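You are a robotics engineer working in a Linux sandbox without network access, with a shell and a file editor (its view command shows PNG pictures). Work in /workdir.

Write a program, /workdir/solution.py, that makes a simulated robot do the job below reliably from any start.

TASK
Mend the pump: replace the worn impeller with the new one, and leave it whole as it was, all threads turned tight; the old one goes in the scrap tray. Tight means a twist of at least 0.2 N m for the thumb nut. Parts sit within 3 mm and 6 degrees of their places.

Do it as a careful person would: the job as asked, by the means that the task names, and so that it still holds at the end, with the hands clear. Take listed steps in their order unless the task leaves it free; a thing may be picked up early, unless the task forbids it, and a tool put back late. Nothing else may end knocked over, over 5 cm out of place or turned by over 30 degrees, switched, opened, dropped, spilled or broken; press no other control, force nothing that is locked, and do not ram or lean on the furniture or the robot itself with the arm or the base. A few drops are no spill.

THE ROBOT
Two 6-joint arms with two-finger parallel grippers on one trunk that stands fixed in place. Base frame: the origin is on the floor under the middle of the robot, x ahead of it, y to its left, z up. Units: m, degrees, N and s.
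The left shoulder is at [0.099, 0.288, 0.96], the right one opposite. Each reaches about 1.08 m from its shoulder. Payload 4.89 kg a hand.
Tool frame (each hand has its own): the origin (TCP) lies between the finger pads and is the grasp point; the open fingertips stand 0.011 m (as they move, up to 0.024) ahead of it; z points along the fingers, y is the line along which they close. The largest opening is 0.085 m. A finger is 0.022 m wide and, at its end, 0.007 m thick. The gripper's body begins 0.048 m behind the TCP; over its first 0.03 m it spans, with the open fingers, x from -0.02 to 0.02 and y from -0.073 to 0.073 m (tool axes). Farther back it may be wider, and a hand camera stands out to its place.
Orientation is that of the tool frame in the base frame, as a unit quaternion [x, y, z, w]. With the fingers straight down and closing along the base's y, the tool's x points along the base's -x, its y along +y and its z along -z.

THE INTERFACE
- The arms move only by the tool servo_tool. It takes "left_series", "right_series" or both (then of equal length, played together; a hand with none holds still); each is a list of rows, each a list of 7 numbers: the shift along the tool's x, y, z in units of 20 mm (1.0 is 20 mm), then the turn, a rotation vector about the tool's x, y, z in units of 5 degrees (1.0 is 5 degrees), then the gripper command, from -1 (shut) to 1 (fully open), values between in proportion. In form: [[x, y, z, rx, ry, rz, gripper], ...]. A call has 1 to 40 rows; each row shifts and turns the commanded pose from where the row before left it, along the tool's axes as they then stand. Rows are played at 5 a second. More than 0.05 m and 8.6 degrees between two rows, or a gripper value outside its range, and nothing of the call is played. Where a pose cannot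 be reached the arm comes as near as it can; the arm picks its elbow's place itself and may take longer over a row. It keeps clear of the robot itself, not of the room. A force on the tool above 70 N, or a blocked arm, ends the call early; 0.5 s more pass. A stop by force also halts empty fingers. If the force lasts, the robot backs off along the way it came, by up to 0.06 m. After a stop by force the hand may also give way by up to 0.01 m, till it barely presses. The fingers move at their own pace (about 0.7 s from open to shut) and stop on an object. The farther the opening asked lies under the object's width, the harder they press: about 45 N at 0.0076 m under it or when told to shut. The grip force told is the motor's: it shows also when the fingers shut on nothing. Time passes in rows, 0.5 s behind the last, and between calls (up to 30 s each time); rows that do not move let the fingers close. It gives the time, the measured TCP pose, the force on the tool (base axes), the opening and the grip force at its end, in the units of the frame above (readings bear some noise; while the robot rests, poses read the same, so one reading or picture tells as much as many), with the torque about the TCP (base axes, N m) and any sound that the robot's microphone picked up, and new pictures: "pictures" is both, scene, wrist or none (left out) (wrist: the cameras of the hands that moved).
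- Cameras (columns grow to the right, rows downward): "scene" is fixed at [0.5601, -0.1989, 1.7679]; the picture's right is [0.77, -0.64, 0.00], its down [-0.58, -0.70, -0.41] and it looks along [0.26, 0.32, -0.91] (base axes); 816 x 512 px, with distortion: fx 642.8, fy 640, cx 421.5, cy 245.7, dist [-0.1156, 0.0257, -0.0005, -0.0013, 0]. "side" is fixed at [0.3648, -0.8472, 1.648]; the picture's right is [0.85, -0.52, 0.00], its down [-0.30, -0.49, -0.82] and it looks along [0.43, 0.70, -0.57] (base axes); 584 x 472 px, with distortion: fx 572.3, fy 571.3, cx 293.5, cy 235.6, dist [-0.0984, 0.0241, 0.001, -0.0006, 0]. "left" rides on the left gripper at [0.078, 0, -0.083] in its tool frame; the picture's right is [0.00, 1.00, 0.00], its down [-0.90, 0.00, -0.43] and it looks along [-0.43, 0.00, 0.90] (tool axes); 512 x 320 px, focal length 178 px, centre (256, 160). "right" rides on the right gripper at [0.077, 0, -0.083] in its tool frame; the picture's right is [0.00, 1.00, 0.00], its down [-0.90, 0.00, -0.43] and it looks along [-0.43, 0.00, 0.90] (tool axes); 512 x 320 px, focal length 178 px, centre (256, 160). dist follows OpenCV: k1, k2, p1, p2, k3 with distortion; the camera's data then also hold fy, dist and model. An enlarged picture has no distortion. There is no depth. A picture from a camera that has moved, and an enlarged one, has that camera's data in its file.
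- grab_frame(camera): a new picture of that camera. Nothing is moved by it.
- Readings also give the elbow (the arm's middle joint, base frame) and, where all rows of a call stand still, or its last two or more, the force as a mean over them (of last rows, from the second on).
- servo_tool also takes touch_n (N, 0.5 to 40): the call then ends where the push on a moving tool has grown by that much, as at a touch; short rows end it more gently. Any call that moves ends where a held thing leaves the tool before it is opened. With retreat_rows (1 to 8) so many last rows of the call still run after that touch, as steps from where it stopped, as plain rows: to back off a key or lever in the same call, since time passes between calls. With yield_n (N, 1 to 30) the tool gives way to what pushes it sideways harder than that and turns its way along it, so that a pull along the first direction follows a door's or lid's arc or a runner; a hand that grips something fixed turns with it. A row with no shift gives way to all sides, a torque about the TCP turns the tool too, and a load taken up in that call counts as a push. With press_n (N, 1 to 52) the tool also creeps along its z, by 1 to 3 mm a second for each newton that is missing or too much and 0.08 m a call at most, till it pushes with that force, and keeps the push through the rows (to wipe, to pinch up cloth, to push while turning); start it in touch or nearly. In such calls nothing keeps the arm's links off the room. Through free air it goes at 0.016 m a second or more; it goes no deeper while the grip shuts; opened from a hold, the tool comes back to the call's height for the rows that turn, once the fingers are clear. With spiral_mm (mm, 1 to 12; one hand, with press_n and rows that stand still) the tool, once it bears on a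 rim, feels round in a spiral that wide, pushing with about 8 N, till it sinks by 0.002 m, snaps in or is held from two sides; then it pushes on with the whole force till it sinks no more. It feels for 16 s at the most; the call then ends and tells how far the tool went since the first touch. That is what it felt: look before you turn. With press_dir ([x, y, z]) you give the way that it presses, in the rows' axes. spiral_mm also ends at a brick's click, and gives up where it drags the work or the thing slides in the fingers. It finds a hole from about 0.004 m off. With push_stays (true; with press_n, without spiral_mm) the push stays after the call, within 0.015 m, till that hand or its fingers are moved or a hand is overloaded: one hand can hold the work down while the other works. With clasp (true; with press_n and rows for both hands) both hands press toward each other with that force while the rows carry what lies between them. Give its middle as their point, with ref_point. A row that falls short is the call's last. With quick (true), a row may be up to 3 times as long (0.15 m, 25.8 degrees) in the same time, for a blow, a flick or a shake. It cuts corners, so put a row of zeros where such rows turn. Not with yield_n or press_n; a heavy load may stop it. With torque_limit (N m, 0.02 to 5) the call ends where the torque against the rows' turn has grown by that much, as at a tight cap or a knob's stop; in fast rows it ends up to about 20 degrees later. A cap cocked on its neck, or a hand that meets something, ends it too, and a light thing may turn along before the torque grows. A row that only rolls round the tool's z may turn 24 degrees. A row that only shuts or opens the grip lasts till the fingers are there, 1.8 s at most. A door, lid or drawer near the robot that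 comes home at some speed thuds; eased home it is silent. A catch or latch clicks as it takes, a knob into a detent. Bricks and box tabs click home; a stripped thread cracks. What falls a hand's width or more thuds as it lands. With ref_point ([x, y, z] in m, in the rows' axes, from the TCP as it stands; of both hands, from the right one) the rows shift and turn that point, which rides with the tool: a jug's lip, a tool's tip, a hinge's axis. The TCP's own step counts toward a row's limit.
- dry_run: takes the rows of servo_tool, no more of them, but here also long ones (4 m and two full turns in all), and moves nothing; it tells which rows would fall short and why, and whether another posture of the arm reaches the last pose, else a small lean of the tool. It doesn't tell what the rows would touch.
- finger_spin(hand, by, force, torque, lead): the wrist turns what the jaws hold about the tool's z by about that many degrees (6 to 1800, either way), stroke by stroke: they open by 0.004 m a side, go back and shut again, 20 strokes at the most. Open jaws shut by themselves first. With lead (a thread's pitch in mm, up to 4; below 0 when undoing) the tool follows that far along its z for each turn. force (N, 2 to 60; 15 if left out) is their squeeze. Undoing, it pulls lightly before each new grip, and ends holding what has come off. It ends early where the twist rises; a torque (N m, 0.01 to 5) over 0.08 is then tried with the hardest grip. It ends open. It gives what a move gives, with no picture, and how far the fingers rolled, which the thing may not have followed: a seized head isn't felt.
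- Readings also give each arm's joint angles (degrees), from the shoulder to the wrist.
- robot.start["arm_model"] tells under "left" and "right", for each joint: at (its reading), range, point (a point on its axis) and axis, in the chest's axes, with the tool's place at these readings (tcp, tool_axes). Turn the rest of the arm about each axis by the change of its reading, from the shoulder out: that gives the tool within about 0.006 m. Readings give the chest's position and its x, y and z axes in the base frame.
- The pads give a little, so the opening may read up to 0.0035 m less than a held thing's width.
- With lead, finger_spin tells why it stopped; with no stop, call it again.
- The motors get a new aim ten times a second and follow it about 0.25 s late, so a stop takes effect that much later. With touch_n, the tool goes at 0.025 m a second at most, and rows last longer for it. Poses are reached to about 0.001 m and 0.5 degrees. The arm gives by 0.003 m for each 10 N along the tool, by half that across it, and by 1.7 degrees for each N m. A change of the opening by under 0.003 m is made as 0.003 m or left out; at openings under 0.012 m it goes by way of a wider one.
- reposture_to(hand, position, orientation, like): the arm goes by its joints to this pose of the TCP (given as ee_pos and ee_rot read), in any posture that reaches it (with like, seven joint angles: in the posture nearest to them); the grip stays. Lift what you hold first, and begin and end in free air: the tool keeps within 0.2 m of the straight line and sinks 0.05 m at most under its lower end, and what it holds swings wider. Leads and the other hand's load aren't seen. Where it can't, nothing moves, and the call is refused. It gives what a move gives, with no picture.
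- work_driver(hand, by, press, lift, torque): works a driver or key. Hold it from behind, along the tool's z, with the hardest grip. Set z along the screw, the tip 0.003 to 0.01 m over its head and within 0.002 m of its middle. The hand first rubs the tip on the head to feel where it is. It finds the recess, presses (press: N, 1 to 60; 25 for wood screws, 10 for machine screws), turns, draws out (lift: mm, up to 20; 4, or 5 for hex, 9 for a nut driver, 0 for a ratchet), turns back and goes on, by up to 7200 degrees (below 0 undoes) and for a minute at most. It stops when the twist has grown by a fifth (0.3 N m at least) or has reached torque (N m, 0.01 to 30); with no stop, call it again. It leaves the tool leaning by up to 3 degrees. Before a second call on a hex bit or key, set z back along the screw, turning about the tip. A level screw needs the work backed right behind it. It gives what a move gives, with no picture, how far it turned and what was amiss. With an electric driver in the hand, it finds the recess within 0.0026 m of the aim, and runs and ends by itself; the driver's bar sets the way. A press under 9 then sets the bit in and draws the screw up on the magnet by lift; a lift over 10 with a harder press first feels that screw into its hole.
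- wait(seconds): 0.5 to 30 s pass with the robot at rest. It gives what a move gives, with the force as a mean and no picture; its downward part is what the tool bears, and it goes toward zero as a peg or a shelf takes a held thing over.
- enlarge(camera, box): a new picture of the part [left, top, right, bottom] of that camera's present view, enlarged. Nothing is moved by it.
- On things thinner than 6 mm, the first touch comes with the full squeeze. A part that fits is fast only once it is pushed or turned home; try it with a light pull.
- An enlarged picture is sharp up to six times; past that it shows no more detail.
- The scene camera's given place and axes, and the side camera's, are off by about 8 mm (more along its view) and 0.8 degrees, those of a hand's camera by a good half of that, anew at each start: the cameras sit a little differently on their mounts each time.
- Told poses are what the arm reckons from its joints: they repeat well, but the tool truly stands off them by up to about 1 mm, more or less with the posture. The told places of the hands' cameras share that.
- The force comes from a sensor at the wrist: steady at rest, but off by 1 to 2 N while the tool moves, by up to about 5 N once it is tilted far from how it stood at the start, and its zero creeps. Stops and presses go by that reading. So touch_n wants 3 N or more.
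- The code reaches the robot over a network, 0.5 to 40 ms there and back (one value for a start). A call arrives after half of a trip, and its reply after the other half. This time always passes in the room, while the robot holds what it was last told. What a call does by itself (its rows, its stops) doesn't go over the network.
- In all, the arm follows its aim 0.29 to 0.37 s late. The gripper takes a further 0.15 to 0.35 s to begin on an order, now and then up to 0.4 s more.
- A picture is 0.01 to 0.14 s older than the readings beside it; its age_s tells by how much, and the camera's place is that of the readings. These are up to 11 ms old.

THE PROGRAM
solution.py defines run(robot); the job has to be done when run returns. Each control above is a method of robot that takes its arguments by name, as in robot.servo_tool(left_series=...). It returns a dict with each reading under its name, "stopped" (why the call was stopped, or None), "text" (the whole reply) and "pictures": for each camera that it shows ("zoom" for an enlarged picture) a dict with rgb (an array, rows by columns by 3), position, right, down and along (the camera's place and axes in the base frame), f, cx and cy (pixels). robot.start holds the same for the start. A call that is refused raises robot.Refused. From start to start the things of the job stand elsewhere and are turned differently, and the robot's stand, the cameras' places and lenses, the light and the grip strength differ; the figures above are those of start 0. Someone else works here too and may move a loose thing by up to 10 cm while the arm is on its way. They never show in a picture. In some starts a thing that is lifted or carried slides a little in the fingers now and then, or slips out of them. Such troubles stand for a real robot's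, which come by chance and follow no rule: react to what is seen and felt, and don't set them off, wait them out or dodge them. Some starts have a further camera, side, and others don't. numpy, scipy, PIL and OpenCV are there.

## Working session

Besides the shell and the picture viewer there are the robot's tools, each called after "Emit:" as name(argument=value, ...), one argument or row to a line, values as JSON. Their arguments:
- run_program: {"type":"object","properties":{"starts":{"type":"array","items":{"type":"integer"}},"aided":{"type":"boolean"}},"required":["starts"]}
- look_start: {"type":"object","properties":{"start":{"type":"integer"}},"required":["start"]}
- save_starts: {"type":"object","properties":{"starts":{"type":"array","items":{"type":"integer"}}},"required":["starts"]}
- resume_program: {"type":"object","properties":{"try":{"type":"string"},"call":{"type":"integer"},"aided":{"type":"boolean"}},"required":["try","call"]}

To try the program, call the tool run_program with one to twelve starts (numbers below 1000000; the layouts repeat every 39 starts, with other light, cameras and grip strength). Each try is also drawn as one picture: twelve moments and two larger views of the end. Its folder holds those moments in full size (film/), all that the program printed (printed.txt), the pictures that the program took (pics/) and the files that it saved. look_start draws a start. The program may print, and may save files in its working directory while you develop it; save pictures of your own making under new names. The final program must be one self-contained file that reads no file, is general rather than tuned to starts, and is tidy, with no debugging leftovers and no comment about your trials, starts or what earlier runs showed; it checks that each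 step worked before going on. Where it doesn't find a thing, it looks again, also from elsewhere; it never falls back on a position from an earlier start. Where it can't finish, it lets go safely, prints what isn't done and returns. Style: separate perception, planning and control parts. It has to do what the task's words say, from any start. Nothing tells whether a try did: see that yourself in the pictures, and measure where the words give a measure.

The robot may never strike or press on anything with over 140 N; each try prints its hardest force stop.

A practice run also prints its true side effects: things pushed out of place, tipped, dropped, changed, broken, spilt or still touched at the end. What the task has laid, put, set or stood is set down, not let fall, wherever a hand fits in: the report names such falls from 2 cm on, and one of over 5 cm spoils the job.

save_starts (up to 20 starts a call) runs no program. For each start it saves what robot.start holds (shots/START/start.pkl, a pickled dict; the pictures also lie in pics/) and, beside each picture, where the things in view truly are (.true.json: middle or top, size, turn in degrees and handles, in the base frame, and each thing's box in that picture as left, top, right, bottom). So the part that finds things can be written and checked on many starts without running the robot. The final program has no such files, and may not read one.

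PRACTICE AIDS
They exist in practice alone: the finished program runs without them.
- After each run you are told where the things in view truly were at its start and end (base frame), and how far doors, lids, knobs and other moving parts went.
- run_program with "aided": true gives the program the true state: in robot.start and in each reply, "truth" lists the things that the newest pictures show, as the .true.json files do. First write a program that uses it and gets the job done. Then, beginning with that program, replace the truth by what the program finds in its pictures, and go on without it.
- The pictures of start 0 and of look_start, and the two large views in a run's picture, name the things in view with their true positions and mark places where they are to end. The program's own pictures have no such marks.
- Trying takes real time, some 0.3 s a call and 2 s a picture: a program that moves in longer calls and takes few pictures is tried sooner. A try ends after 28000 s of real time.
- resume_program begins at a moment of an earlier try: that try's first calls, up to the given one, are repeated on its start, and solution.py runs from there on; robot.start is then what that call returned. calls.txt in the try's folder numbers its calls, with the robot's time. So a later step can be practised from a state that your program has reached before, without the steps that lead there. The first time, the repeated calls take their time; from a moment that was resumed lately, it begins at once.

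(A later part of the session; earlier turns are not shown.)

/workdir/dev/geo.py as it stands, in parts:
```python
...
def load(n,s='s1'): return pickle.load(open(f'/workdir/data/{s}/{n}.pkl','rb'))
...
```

View /workdir/dev/m.png

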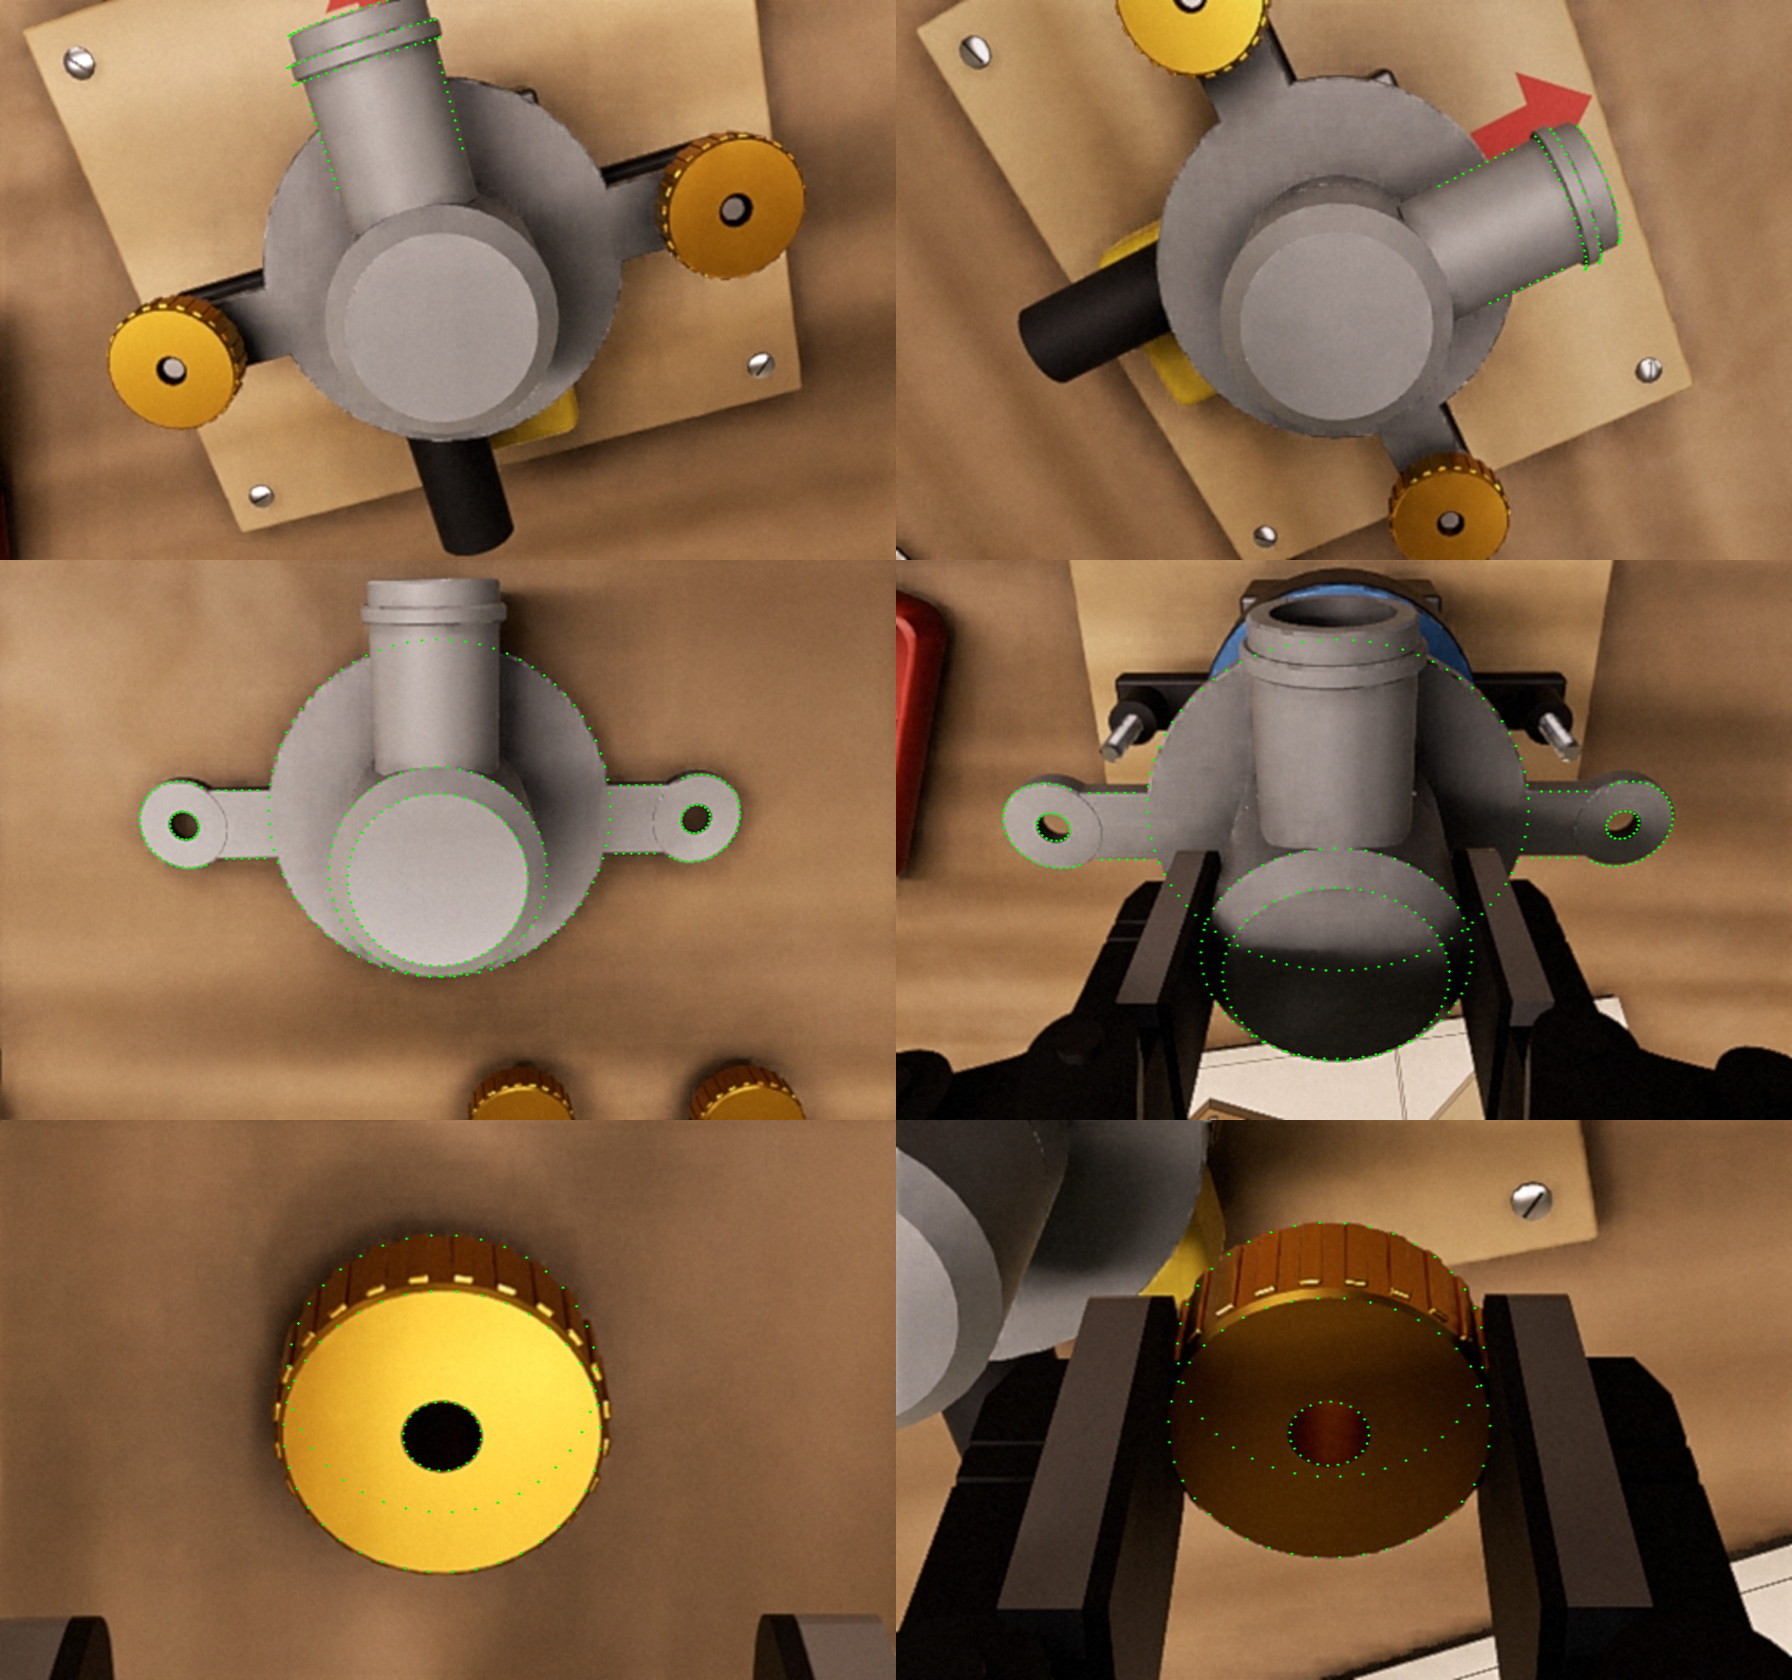

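```bash
cd /workdir; ls; ls dev runs data/s1 | head -120; cat dev/explib.py
```

```text
data
dev
pics
runs
shots
solution.py
start0
data/s1:
cover_-80.pkl
cover_0.pkl
cover_90.pkl
cover_hand0.pkl
cover_hand1.pkl
cover_in.pkl
covert_0.pkl
full0.pkl
new_-80.pkl
new_0.pkl
new_90.pkl
new_hand.pkl
new_in.pkl
nut_0.pkl
nut_90.pkl
nut_hand.pkl
nut_over.pkl
old_-80.pkl
old_0.pkl
old_90.pkl
old_hand0.pkl
old_hand1.pkl
oldt_0.pkl
oldt_90.pkl
plate_-80.pkl
plate_0.pkl
plate_90.pkl
plate_hand1.pkl
plate_in.pkl
platet_0.pkl
pump_-160.pkl
pump_-80.pkl
pump_0.pkl
pump_160.pkl
pump_80.pkl
shaft_-80.pkl
shaft_0.pkl
shaft_90.pkl

dev:
G.pkl
G2.pkl
G3.pkl
G4.pkl
col.py
e1.py
e2.py
e3.py
e4.py
e5.py
e6.py
e7.py
explib.py
g1.py
g2.py
g3.py
g4.py
geo.py
m.png
m1.png
m2.png
mont.py
montage.py

runs:
002_start0
003_start0
004_start0
005_start0
006_start1
007_start1
008_start1
009_start1
import numpy as np, pickle, cv2, time
from scipy.spatial.transform import Rotation as Rot
np.set_printoptions(precision=4, suppress=True, linewidth=160)
DOWN=np.diag([-1.,1,-1])
def Rz(d): return Rot.from_euler('z',d,degrees=True).as_matrix()
def Ry(d): return Rot.from_euler('y',d,degrees=True).as_matrix()
def Rx(d): return Rot.from_euler('x',d,degrees=True).as_matrix()
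def down(yaw=0,tilt=0): return Rz(yaw)@Ry(-tilt)@DOWN
class H:
    n=0
    def __init__(s,robot,side):
        s.r=robot; s.side=side; s.up(robot.start); s.g=float(np.clip(s.gap/0.085*2-1,-1,1))
    def up(s,d):
        s.d=d
        s.p=np.array(d[s.side+'_ee_pos']); s.R=Rot.from_quat(d[s.side+'_ee_rot']).as_matrix()
        s.gap=d[s.side+'_finger_gap']; s.F=np.array(d[s.side+'_wrist_force']); s.T=np.array(d[s.side+'_ft_torque'])
        return d
    def show(s,tag=''):
        e=Rot.from_matrix(s.R@DOWN.T).as_euler('xyz',degrees=True)
        extra=[l for l in s.d['text'].split('\n') if not l.startswith(('left','right','chest','time','stopped'))]
        print(tag,'t',s.d['time'],'p',s.p,'e',e.round(2),'gap',s.gap,'gf',s.d[s.side+'_grasp_force'],'F',s.F,'T',s.T,'q6',s.d[s.side+'_joint angles'][6],'stop',s.d['stopped'],extra)
    def rows(s,p,R,step=0.03,ang=7):
        dp=np.array(p)-s.p; rv=Rot.from_matrix(s.R.T@R).as_rotvec()
        n=int(max(1,np.ceil(np.linalg.norm(dp)/step),np.ceil(np.degrees(np.linalg.norm(rv))/ang)))
        out=[];Rc=s.R
        for i in range(n):
            out.append([*map(float,Rc.T@dp/n/0.02),*map(float,np.degrees(rv)/n/5),s.g])
            Rc=Rc@Rot.from_rotvec(rv/n).as_matrix()
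        return out
    def play(s,rows,**k):
        for i in range(0,len(rows),40):
            s.up(s.r.servo_tool(**{s.side+'_series':rows[i:i+40]},**k))
            if s.d['stopped']: break
        return s.d
    def go(s,p,R=None,step=0.03,ang=7,still=1,**k):
        R=s.R if R is None else R
        return s.play(s.rows(p,R,step,ang)+[[0,0,0,0,0,0,s.g]]*still,**k)
    def grip(s,w):
        s.g=float(np.clip(w/0.085*2-1,-1,1))
        return s.play([[0,0,0,0,0,0,s.g]])
    def save(s,pic,name):
        pickle.dump(dict(pic=pic,p=s.p,R=s.R,gap=s.gap),open(name+'.pkl','wb'))
    def frame(s,name):
        pic=s.r.grab_frame(camera=s.side)['pictures'][s.side]; s.save(pic,name); s.cam=pic; return pic
    def zoom(s,name,P,half):
        c=np.array([0.078,0,-0.083]); 
        M=np.array([[0,1,0],[-.902,0,-.432],[-.432,0,.902]])
        q=M@(s.R.T@(np.array(P)-s.p)-c)
        u,v=256+177.5*q[0]/q[2],160+177.5*q[1]/q[2]; h=177.5*half/q[2]
        box=[max(0,u-h*1.6),max(0,v-h),min(512,u+h*1.6),min(320,v+h)]
        r=s.r.enlarge(camera=s.side,box=[int(round(b)) for b in box]); pic=r['pictures']['zoom']; s.save(pic,name); return pic
def fixed_zoom(robot,cam,P,half,name=None):
    c=robot.start['pictures'][cam] if cam in robot.start['pictures'] else robot.grab_frame(camera=cam)['pictures'][cam]
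    q=np.array([c['right'],c['down'],c['along']])@(np.array(P)-c['position'])
    u,v=c['cx']+c['f']*q[0]/q[2],c['cy']+c['f']*q[1]/q[2]; h=c['f']*half/q[2]
    a=c['rgb'].shape[1]/c['rgb'].shape[0]
    pic=robot.enlarge(camera=cam,box=[int(u-h*a),int(v-h),int(u+h*a),int(v+h)])['pictures']['zoom']
    if name: pickle.dump(dict(pic=pic),open(name+'.pkl','wb'))
    return pic

def turn_to(L,p,q6):
    "go to p with upright tool and roll joint q6, the long way if needed"
    cur=L.d[L.side+'_joint angles'][6]; yaw=np.degrees(np.arctan2(-L.R[1,0],-L.R[0,0]))
    d=q6-cur
    n=int(abs(d)//23)
    if n: L.play([[0,0,0,0,0,-np.sign(d)*23/5,L.g]]*n)
    L.go(p,down(yaw+d))
def views(L,name,P,half,qs,dz=0.10,back=0.0):
    for q in qs:
        turn_to(L,np.array(P)+[0,0,dz],q)
        L.go(np.array(P)+[0,0,dz]-L.R[:,0]*back,L.R,still=2)
        L.zoom(f'{name}_{q}',P,half)
def unscrew(L,P):
    P=np.array(P)
    L.g=0.036/0.085*2-1
    L.go(P+[0,0,0.07]); turn_to(L,P+[0,0,0.05],-168)
    L.go(P+[0,0,0.022],L.R,step=0.01)
    go=L.g; gs=0.016/0.085*2-1
    for i in range(12):
        pre=[]
        if i: pre=[[0,0,0.1,0,0,0,gs],[0,0,0,0,0,0,go]]+[[0,0,0,0,0,336/14/5,go]]*14
        L.g=gs
        L.play(pre+[[0,0,0,0,0,0,gs]]+[[0,0,-0.9/20/14,0,0,-336/14/5,gs]]*14+[[0,0,-0.1,0,0,0,gs]]+[[0,0,0,0,0,0,gs]]*2)
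        L.show('rolled')
        if L.F[2]>-2: break
    L.go(L.p+[0,0,0.06],step=0.02)
def put(L,P,z0,w,R=None):
    L.go([P[0],P[1],L.p[2]],R); L.go([P[0],P[1],z0+0.008]); L.go([P[0],P[1],z0-0.01],step=0.002,touch_n=4); L.show('put')
    p,R=L.p.copy(),L.R.copy()
    L.grip(w); L.go(L.p+[0,0,0.06])
    return p,R
```

```bash
cd /workdir; cat dev/geo.py; cat dev/g4.py; cat dev/e7.py
```

```text
"""offline geometry identification"""
import numpy as np, cv2, pickle
from scipy.spatial.transform import Rotation as Rot
from scipy.ndimage import map_coordinates
from scipy.optimize import least_squares
np.set_printoptions(precision=3,suppress=True,linewidth=200)
def load(n,s='s1'): return pickle.load(open(f'/workdir/data/{s}/{n}.pkl','rb'))
def cam(pic,d):
    M=np.array([pic['right'],pic['down'],pic['along']]); M=Rot.from_matrix(M).as_matrix()
    return pic['position']*1000+M.T@d[:3], Rot.from_rotvec(np.radians(d[3:])).as_matrix()@M
def proj(pic,d,P):
    o,M=cam(pic,d); q=(P-o)@M.T
    return np.stack([pic['cx']+pic['f']*q[...,0]/q[...,2],pic['cy']+pic['f']*q[...,1]/q[...,2]],-1)-0.5
def circ(x,y,z,r,n=60,a0=0,a1=360):
    a=np.radians(np.linspace(a0,a1,n,endpoint=False))
    return np.c_[x+r*np.cos(a),y+r*np.sin(a),z+0*a],np.c_[-np.sin(a),np.cos(a),0*a]
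def seg(a,b,n=20):
    a,b=np.array(a,float),np.array(b,float); t=(np.arange(n)[:,None]+.5)/n
    return a+t*(b-a),np.tile((b-a)/np.linalg.norm(b-a),(n,1))
def cat(L): return np.vstack([l[0] for l in L]),np.vstack([l[1] for l in L]),np.concatenate([np.full(len(l[0]),i) for i,l in enumerate(L)])
def peaks(img,uv,n,w,thr=2.0):
    s=np.arange(-w-1.5,w+1.6,0.5)
    xy=uv[:,None]+s[None,:,None]*n[:,None]
    pr=cv2.remap(img,xy[...,0].astype('f4'),xy[...,1].astype('f4'),cv2.INTER_CUBIC,borderMode=cv2.BORDER_REPLICATE)
    g=np.linalg.norm(pr[:,2:]-pr[:,:-2],axis=2); s=s[1:-1]
    m=(g[:,1:-1]>=g[:,2:])&(g[:,1:-1]>g[:,:-2])&(g[:,1:-1]>thr)
    off=s[1:-1]+0.25*(g[:,:-2]-g[:,2:])/np.minimum(g[:,:-2]-2*g[:,1:-1]+g[:,2:],-1e-6)
    sc=np.where(m,g[:,1:-1]/(g[:,1:-1]+6)*np.exp(-0.5*(off/w*1.5)**2),0)
    k=sc.argmax(1); i=np.arange(len(k))
    ok=(sc[i,k]>0)&(uv[:,0]>2)&(uv[:,1]>2)&(uv[:,0]<img.shape[1]-3)&(uv[:,1]<img.shape[0]-3)
    return off[i,k],ok,g[i,k+1]
def solve(items,G,free,windows=(8,5,3,2,1.5,1.5)):
    """items: (pic, builder(G)->list of curves); G has 'd0..d5' for the camera"""
    imgs=[cv2.GaussianBlur(p['rgb'].astype('f4'),(0,0),0.8) for p,_ in items]
    D=lambda G:np.array([G[f'd{i}'] for i in range(6)])
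    for w in windows:
        tg=[]
        for (p,b),img in zip(items,imgs):
            P,T,_=cat(b(G)); uv=proj(p,D(G),P); t=proj(p,D(G),P+0.01*T)-uv; t/=np.linalg.norm(t,axis=1)[:,None]; n=np.c_[-t[:,1],t[:,0]]
            off,ok,g=peaks(img,uv,n,w); tg.append((uv+off[:,None]*n,n,ok,g/(g+6)))
        x0=np.array([G[k] for k in free])
        def res(x):
            H=dict(G,**dict(zip(free,x)))
            return np.concatenate([(((proj(p,D(H),cat(b(H))[0])-q)*n).sum(1)*wt)[ok] for (p,b),(q,n,ok,wt) in zip(items,tg)]+[0.05*(x-x0)])
        r=least_squares(res,x0,loss='cauchy',f_scale=max(0.25,w/6),max_nfev=8)
        G.update(zip(free,r.x))
    print('mad px',np.median(np.abs(r.fun)).round(3),{k:round(float(G[k]),2) for k in free})
    return G
def draw(items,G,out='/workdir/dev/m.png',cols=2,k=1.75):
    D=np.array([G[f'd{i}'] for i in range(6)]); T=[]
    for p,b in items:
        im=cv2.resize(p['rgb'][:,:,::-1],None,fx=k,fy=k,interpolation=cv2.INTER_CUBIC)
        for u,v in (proj(p,D,cat(b(G))[0])+.5)*k-.5: cv2.circle(im,(int(u*16),int(v*16)),12,(0,255,0),-1,cv2.LINE_AA,4)
        T.append(im)
    while len(T)%cols: T.append(T[0]*0)
    cv2.imwrite(out,np.vstack([np.hstack(T[i:i+cols]) for i in range(0,len(T),cols)]))
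def back(pic,G,u,v,z):
    o,M=cam(pic,np.array([G[f'd{i}'] for i in range(6)])); r=M.T@np.array([(u-pic['cx'])/pic['f'],(v-pic['cy'])/pic['f'],1])
    return o+r*(z-o[2])/r[2]
def tri(G,obs):
    A=np.zeros((3,3));b=np.zeros(3)
    for pic,u,v in obs:
        o,M=cam(pic,np.array([G[f'd{i}'] for i in range(6)])); r=M.T@np.array([(u-pic['cx'])/pic['f'],(v-pic['cy'])/pic['f'],1]); r/=np.linalg.norm(r)
        Q=np.eye(3)-np.outer(r,r);A+=Q;b+=Q@o
    return np.linalg.solve(A,b)
def place(L,G,k=''):
    R=Rot.from_euler('xyz',[G.get(k+'rx',0),G.get(k+'ry',0),G.get(k+'yaw',0)],degrees=True).as_matrix(); t=np.array([G[k+'x'],G[k+'y'],G[k+'z']])
    return [(P@R.T+t,T@R.T) for P,T in L]
from g3 import *
import g3
G=pickle.load(open('G3.pkl','rb'))
G.update(bx=80,by=95,bz=8,sx=68,sy=83)
L=lambda ns,b:[(load(n)['pic'],b) for n in ns]
D=[f'd{i}' for i in range(6)]
A=L(['pump_0','pump_80','pump_160','pump_-80','pump_-160','full0'],whole)+L(['cover_90','cover_0','cover_-80'],nonut)+L(['cover_in','plate_in','new_hand','cover_hand1','old_hand1'],onlybase)
solve(A,G,D+['x','y','yaw','sr','sz','nh','nr','nz','dr','dr2','dz2','fr','fz','cx','cy','cyaw','at','ah','aw','aw2','tr','tz','lr','lw','lz'],(2,1.5,1.5))
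# spout
G.update(sz0=107,spr=11.5,spe=-51,rr=12.7,r0=-44,r1=-47,lh=3.6,kx=720,ky=280.5,kz=725-71,kyaw=0)
def xring(x,r,z,a0=20,a1=160,n=20):
    a=np.radians(np.linspace(a0,a1,n)); return np.c_[x+0*a,r*np.cos(a),z+r*np.sin(a)],np.c_[0*a,-np.sin(a),np.cos(a)]
def sil(G,o):  # silhouette of the spout from camera centre o (cover frame)
    d=np.array([o[1],o[2]-G['sz0']]); h=np.linalg.norm(d); a=np.arctan2(d[1],d[0]); out=[]
    for s in(-1,1):
        b=a+s*np.arccos(G['spr']/h); y,z=G['spr']*np.cos(b),G['sz0']+G['spr']*np.sin(b); out.append(seg((-26,y,z),(-42,y,z),10))
    return out
items=[]
for n in ['pump_0','pump_80','pump_160','pump_-80','cover_90','cover_-80']:
    p=load(n)['pic']; o=cam(p,np.array([G[k] for k in D]))[0]-[G['x'],G['y'],725]
    items.append((p,lambda G,o=o:place(place(sil(G,o)+[xring(G['spe'],G['spr'],G['sz0']),xring(G['r0'],G['rr'],G['sz0']),xring(G['r1'],G['rr'],G['sz0'])],G,'c'),G)))
solve(items,G,['sz0','spr','spe','rr','r0','r1'],(8,5,3,2,1.5))
def cov(G): return [circ(0,0,G['dz'],G['dr']),circ(0,0,G['dz2'],G['dr2']),circ(0,0,G['fz'],G['fr'],80)]+[circ(0,s*60,G['lz'],G['lr'],30,s*90-120,s*90+120) for s in(-1,1)]+[circ(0,s*60,G['lz'],G['lh'],20) for s in(-1,1)]+[seg((a*G['lw'],s*41,G['lz']),(a*G['lw'],s*52,G['lz']),6) for a in(-1,1) for s in(-1,1)]
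G.update(hx=835.2,hy=61,hzz=0); G['jx'],G['jy'],G['jz']=835.2,61,725+51.7
it2=L(['covert_0'],lambda G:place(cov(G),G,'k'))+L(['cover_hand1'],lambda G:place(cov(G),G,'j'))
solve(it2,G,['kx','ky','kyaw','jx','jy','jz','lh'],(8,5,3,2,1.5))
solve(it2,G,['kx','ky','kz','kyaw','jx','jy','jz','lh','lr','lz'],(2,1.5))
G.update(mx=799.5,my=360,mz=725,kb=7,kr=13.2,nt=17,nr2=12.3,lx=835.2,ly=121,lzz=0); G['qx'],G['qy'],G['qz']=835.2,121,903-33.2
def nut(G): return [circ(0,0,G['nt'],G['nh'],24),circ(0,0,G['nt'],G['nr2'],40),circ(0,0,G['kb'],G['kr'],40)]
it3=L(['nut_0','nut_90'],lambda G:place(nut(G),G,'m'))+L(['nut_hand'],lambda G:place(nut(G),G,'q'))
solve(it3,G,['mx','my','qx','qy'],(14,8,5,3))
solve(it3,G,['mx','my','qx','qy','qz','nt','nr2','kb','kr'],(3,2,1.5))
draw([items[0],items[1]]+it2+it3[1:],G); pickle.dump(G,open('G4.pkl','wb'))
def run(robot):
    L=H(robot,'left'); gs=-1.0; go=0.036/0.085*2-1
    Z=[0,0,0,0,0,0,gs]
    def yaw():
        r=robot.grab_frame(camera='left')
        return [(t['yaw'],t['centre'][2]) for t in r['truth'] if t['name']=='thumb nut' and t['centre'][1]>0.1]
    def sh(tag): print(tag,'q6',L.d['left_joint angles'][6],'Tz',L.T[2],'gap',L.gap,'gf',L.d['left_grasp_force'],'F',L.F,yaw(),[l for l in L.d['text'].split('\n') if not l.startswith(('left','right','chest','time'))])
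    L.g=go; L.play([[0,0,0,0,0,-23/5,go]]*7); L.go([0.8352,0.1203,0.828],step=0.005,still=2); sh('start')
    L.play([Z]*3); L.g=gs; sh('grip')
    for j in range(8):
        L.play([[0,0,0,0,0,10/5,gs]]+[Z]*2); sh('tighten')
    for j in range(14):
        L.play([[0,0,0,0,0,-(5 if j<4 else 20)/5,gs]]+[Z]*2); sh('undo')
    L.play([[0,0,0,0,0,0,go]]+[[0,0,0,0,0,20/5,go]]*7); L.g=go
    for tq in (0.25,0.4,1.0):
        L.up(robot.finger_spin(hand='left',by=400,force=30,torque=tq,lead=1.0)); sh(f'spin {tq} t={L.d["time"]}')
```

View /workdir/start0/pics/000_scene.png

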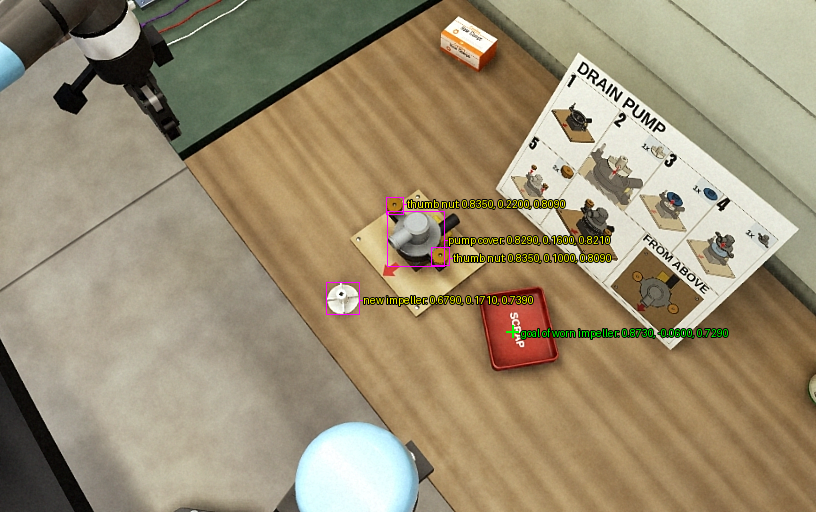

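```bash
cd /workdir; ls shots/0 shots/0/pics; python3 - <<'E'
import json,glob,pickle,numpy as np
for s in range(20):
    d=pickle.load(open(f'shots/{s}/start.pkl','rb'))
    T={}
    for f in glob.glob(f'shots/{s}/pics/*.true.json'):
        j=json.load(open(f))
        L=j if isinstance(j,list) else j.get('things',j)
        for t in L:
            T[(t['name'],round(t.get('centre',t.get('top',[0,0,0]))[1],2))]=t
    if s==0: print(json.dumps(list(T.values()))[:2500]); print(d.keys())
    print(s,list(d['pictures']),np.round(d['pictures']['scene']['position'],2),[(k[0][:9],np.round(t.get('centre',[0,0,0])[:2],3).tolist(),t.get('yaw')) for k,t in T.items() if 'nut' not in k[0]])
E
```

```text
shots/0:
pics
start.pkl

shots/0/pics:
000_left.json
000_left.png
000_left.true.json
000_right.json
000_right.png
000_right.true.json
000_scene.json
000_scene.png
000_scene.true.json
000_side.json
000_side.png
000_side.true.json
[{"name": "new impeller", "centre": [0.679, 0.171, 0.739], "size": [0.052, 0.052, 0.028], "yaw": 104.0, "tilt": 0, "foot_top_z": [0.725, 0.753], "box": [133, 131, 158, 152]}, {"name": "pump cover", "centre": [0.829, 0.16, 0.821], "size": [0.139, 0.091, 0.05], "yaw": -90.0, "tilt": 0, "foot_top_z": [0.796, 0.846], "box": [115, 197, 150, 226]}, {"name": "thumb nut", "centre": [0.835, 0.22, 0.809], "size": [0.026, 0.026, 0.017], "yaw": -90.0, "tilt": 0, "foot_top_z": [0.801, 0.818]}, {"name": "thumb nut", "centre": [0.835, 0.1, 0.809], "size": [0.026, 0.026, 0.017], "yaw": -90.0, "tilt": 0, "foot_top_z": [0.801, 0.818], "box": [108, 209, 123, 220]}, {"name": "scrap tray", "top": [0.873, -0.06, 0.729], "size": [0.116, 0.096], "yaw": -121.0}]
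dict_keys(['stopped', 'text', 'time', 'left_ee_pos', 'left_ee_rot', 'left_wrist_force', 'left_ft_torque', 'left_finger_gap', 'left_grasp_force', 'left_joint angles', 'left_elbow', 'right_ee_pos', 'right_ee_rot', 'right_wrist_force', 'right_ft_torque', 'right_finger_gap', 'right_grasp_force', 'right_joint angles', 'right_elbow', 'chest position', 'chest axes', 'pictures', 'arm_model'])
0 ['scene', 'right', 'left', 'side'] [ 0.56 -0.2   1.77] [('new impel', [0.679, 0.171], 104.0), ('pump cove', [0.829, 0.16], -90.0), ('scrap tra', [0, 0], -121.0)]
1 ['scene', 'right', 'left', 'side'] [0.44 0.09 1.74] [('new impel', [0.673, -0.09], -26.0), ('pump cove', [0.829, 0.06], -90.0), ('scrap tra', [0.855, -0.158], 157.0)]
2 ['scene', 'right', 'left', 'side'] [0.9  0.01 1.82] [('new impel', [0.815, -0.114], -163.0), ('pump cove', [0.829, 0.16], -90.0), ('scrap tra', [0, 0], -90.0)]
3 ['scene', 'right', 'left', 'side'] [ 0.51 -0.09  1.72] [('new impel', [0.83, 0.022], -2.0), ('pump cove', [0.829, 0.26], -90.0), ('scrap tra', [0.855, -0.18], -90.0)]
4 ['scene', 'right', 'left', 'side'] [0.52 0.06 1.73] [('new impel', [0.781, -0.168], -7.0), ('pump cove', [0.879, 0.11], -90.0), ('scrap tra', [0, 0], 58.0)]
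5 ['scene', 'right', 'left', 'side'] [ 0.64 -0.03  1.75] [('new impel', [0.792, 0.242], 39.0), ('pump cove', [0.829, 0.11], -90.0), ('scrap tra', [0, 0], -40.0)]
6 ['scene', 'right', 'left', 'side'] [ 0.55 -0.05  1.72] [('new impel', [0.833, -0.07], 75.0), ('pump cove', [0.829, 0.11], -90.0), ('scrap tra', [0.734, -0.229], -105.0)]
7 ['scene', 'right', 'left', 'side'] [ 0.54 -0.02  1.8 ] [('new impel', [0.676, -0.071], 173.0), ('pump cove', [0.829, 0.16], -90.0), ('scrap tra', [0, 0], -90.0)]
8 ['scene', 'right', 'left', 'side'] [ 0.56 -0.02  1.76] [('new impel', [0.897, 0.068], -133.0), ('pump cove', [0.879, 0.21], -90.0), ('scrap tra', [0, 0], -90.0)]
9 ['scene', 'right', 'left', 'side'] [0.62 0.16 1.78] [('new impel', [0.897, 0.02], -52.0), ('inlet pla', [0.885, 0.26], -90.0), ('pump cove', [0.879, 0.26], -90.0), ('scrap tra', [0, 0], -90.0)]
10 ['scene', 'right', 'left', 'side'] [ 0.59 -0.09  1.74] [('new impel', [0.888, -0.019], 14.0), ('pump cove', [0.879, 0.11], -90.0), ('scrap tra', [0, 0], -107.0)]
11 ['scene', 'right', 'left', 'side'] [ 0.6  -0.05  1.79] [('new impel', [0.791, -0.089], 57.0), ('pump cove', [0.879, 0.11], -90.0), ('scrap tra', [0, 0], -90.0)]
12 ['scene', 'right', 'left', 'side'] [ 0.58 -0.16  1.76] [('new impel', [0.945, -0.057], 136.0), ('pump cove', [0.829, 0.06], -90.0), ('scrap tra', [0.83, -0.286], 155.0)]
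13 ['scene', 'right', 'left', 'side'] [ 0.51 -0.1   1.7 ] [('new impel', [0.74, 0.031], 6.0), ('pump cove', [0.829, 0.16], -90.0), ('scrap tra', [0.907, -0.057], 126.0)]
14 ['scene', 'right', 'left', 'side'] [ 0.51 -0.11  1.73] [('new impel', [0.797, -0.003], -95.0), ('pump cove', [0.829, 0.16], -90.0), ('scrap tra', [0, 0], -90.0)]
15 ['scene', 'right', 'left', 'side'] [ 0.85 -0.01  1.78] [('new impel', [0.827, -0.163], -77.0), ('pump cove', [0.829, 0.11], -90.0), ('scrap tra', [0, 0], -90.0)]
16 ['scene', 'right', 'left', 'side'] [0.5  0.13 1.76] [('new impel', [0.852, 0.006], -39.0), ('pump cove', [0.829, 0.16], -90.0), ('scrap tra', [0, 0], -90.0)]
17 ['scene', 'right', 'left', 'side'] [ 0.49 -0.22  1.73] [('new impel', [0.732, -0.053], -131.0), ('pump cove', [0.829, 0.16], -90.0), ('scrap tra', [0, 0], -90.0)]
18 ['scene', 'right', 'left', 'side'] [ 0.59 -0.2   1.76] [('new impel', [0.678, -0.13], -117.0), ('pump cove', [0.829, 0.16], -90.0), ('scrap tra', [0.855, -0.28], -90.0)]
19 ['scene', 'right', 'left', 'side'] [ 0.73 -0.21  1.72] [('new impel', [0.946, 0.032], 170.0), ('pump cove', [0.879, 0.26], -90.0), ('scrap tra', [0, 0], -94.0)]
```

```bash
cd /workdir; cat dev/mont.py; python3 dev/mont.py dev/m.png 4 500 $(for s in $(seq 0 19); do ls shots/$s/pics/*scene.png; done)
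```

```text
import sys, cv2, numpy as np, glob, os
# usage: mont.py out cols width files...
out,cols,w=sys.argv[1],int(sys.argv[2]),int(sys.argv[3]); fs=sys.argv[4:]
h=int(w*0.63); T=[]
for f in fs:
    im=cv2.imread(f); s=min(w/im.shape[1],h/im.shape[0]); im=cv2.resize(im,None,fx=s,fy=s,interpolation=cv2.INTER_AREA if s<1 else cv2.INTER_CUBIC)
    t=np.zeros((h,w,3),np.uint8); t[:im.shape[0],:im.shape[1]]=im[:h,:w]; cv2.putText(t,os.path.basename(f)[:-4],(3,14),0,0.45,(255,0,255),1); T.append(t)
while len(T)%cols: T.append(T[0]*0)
cv2.imwrite(out,np.vstack([np.hstack(T[i:i+cols]) for i in range(0,len(T),cols)]))
```

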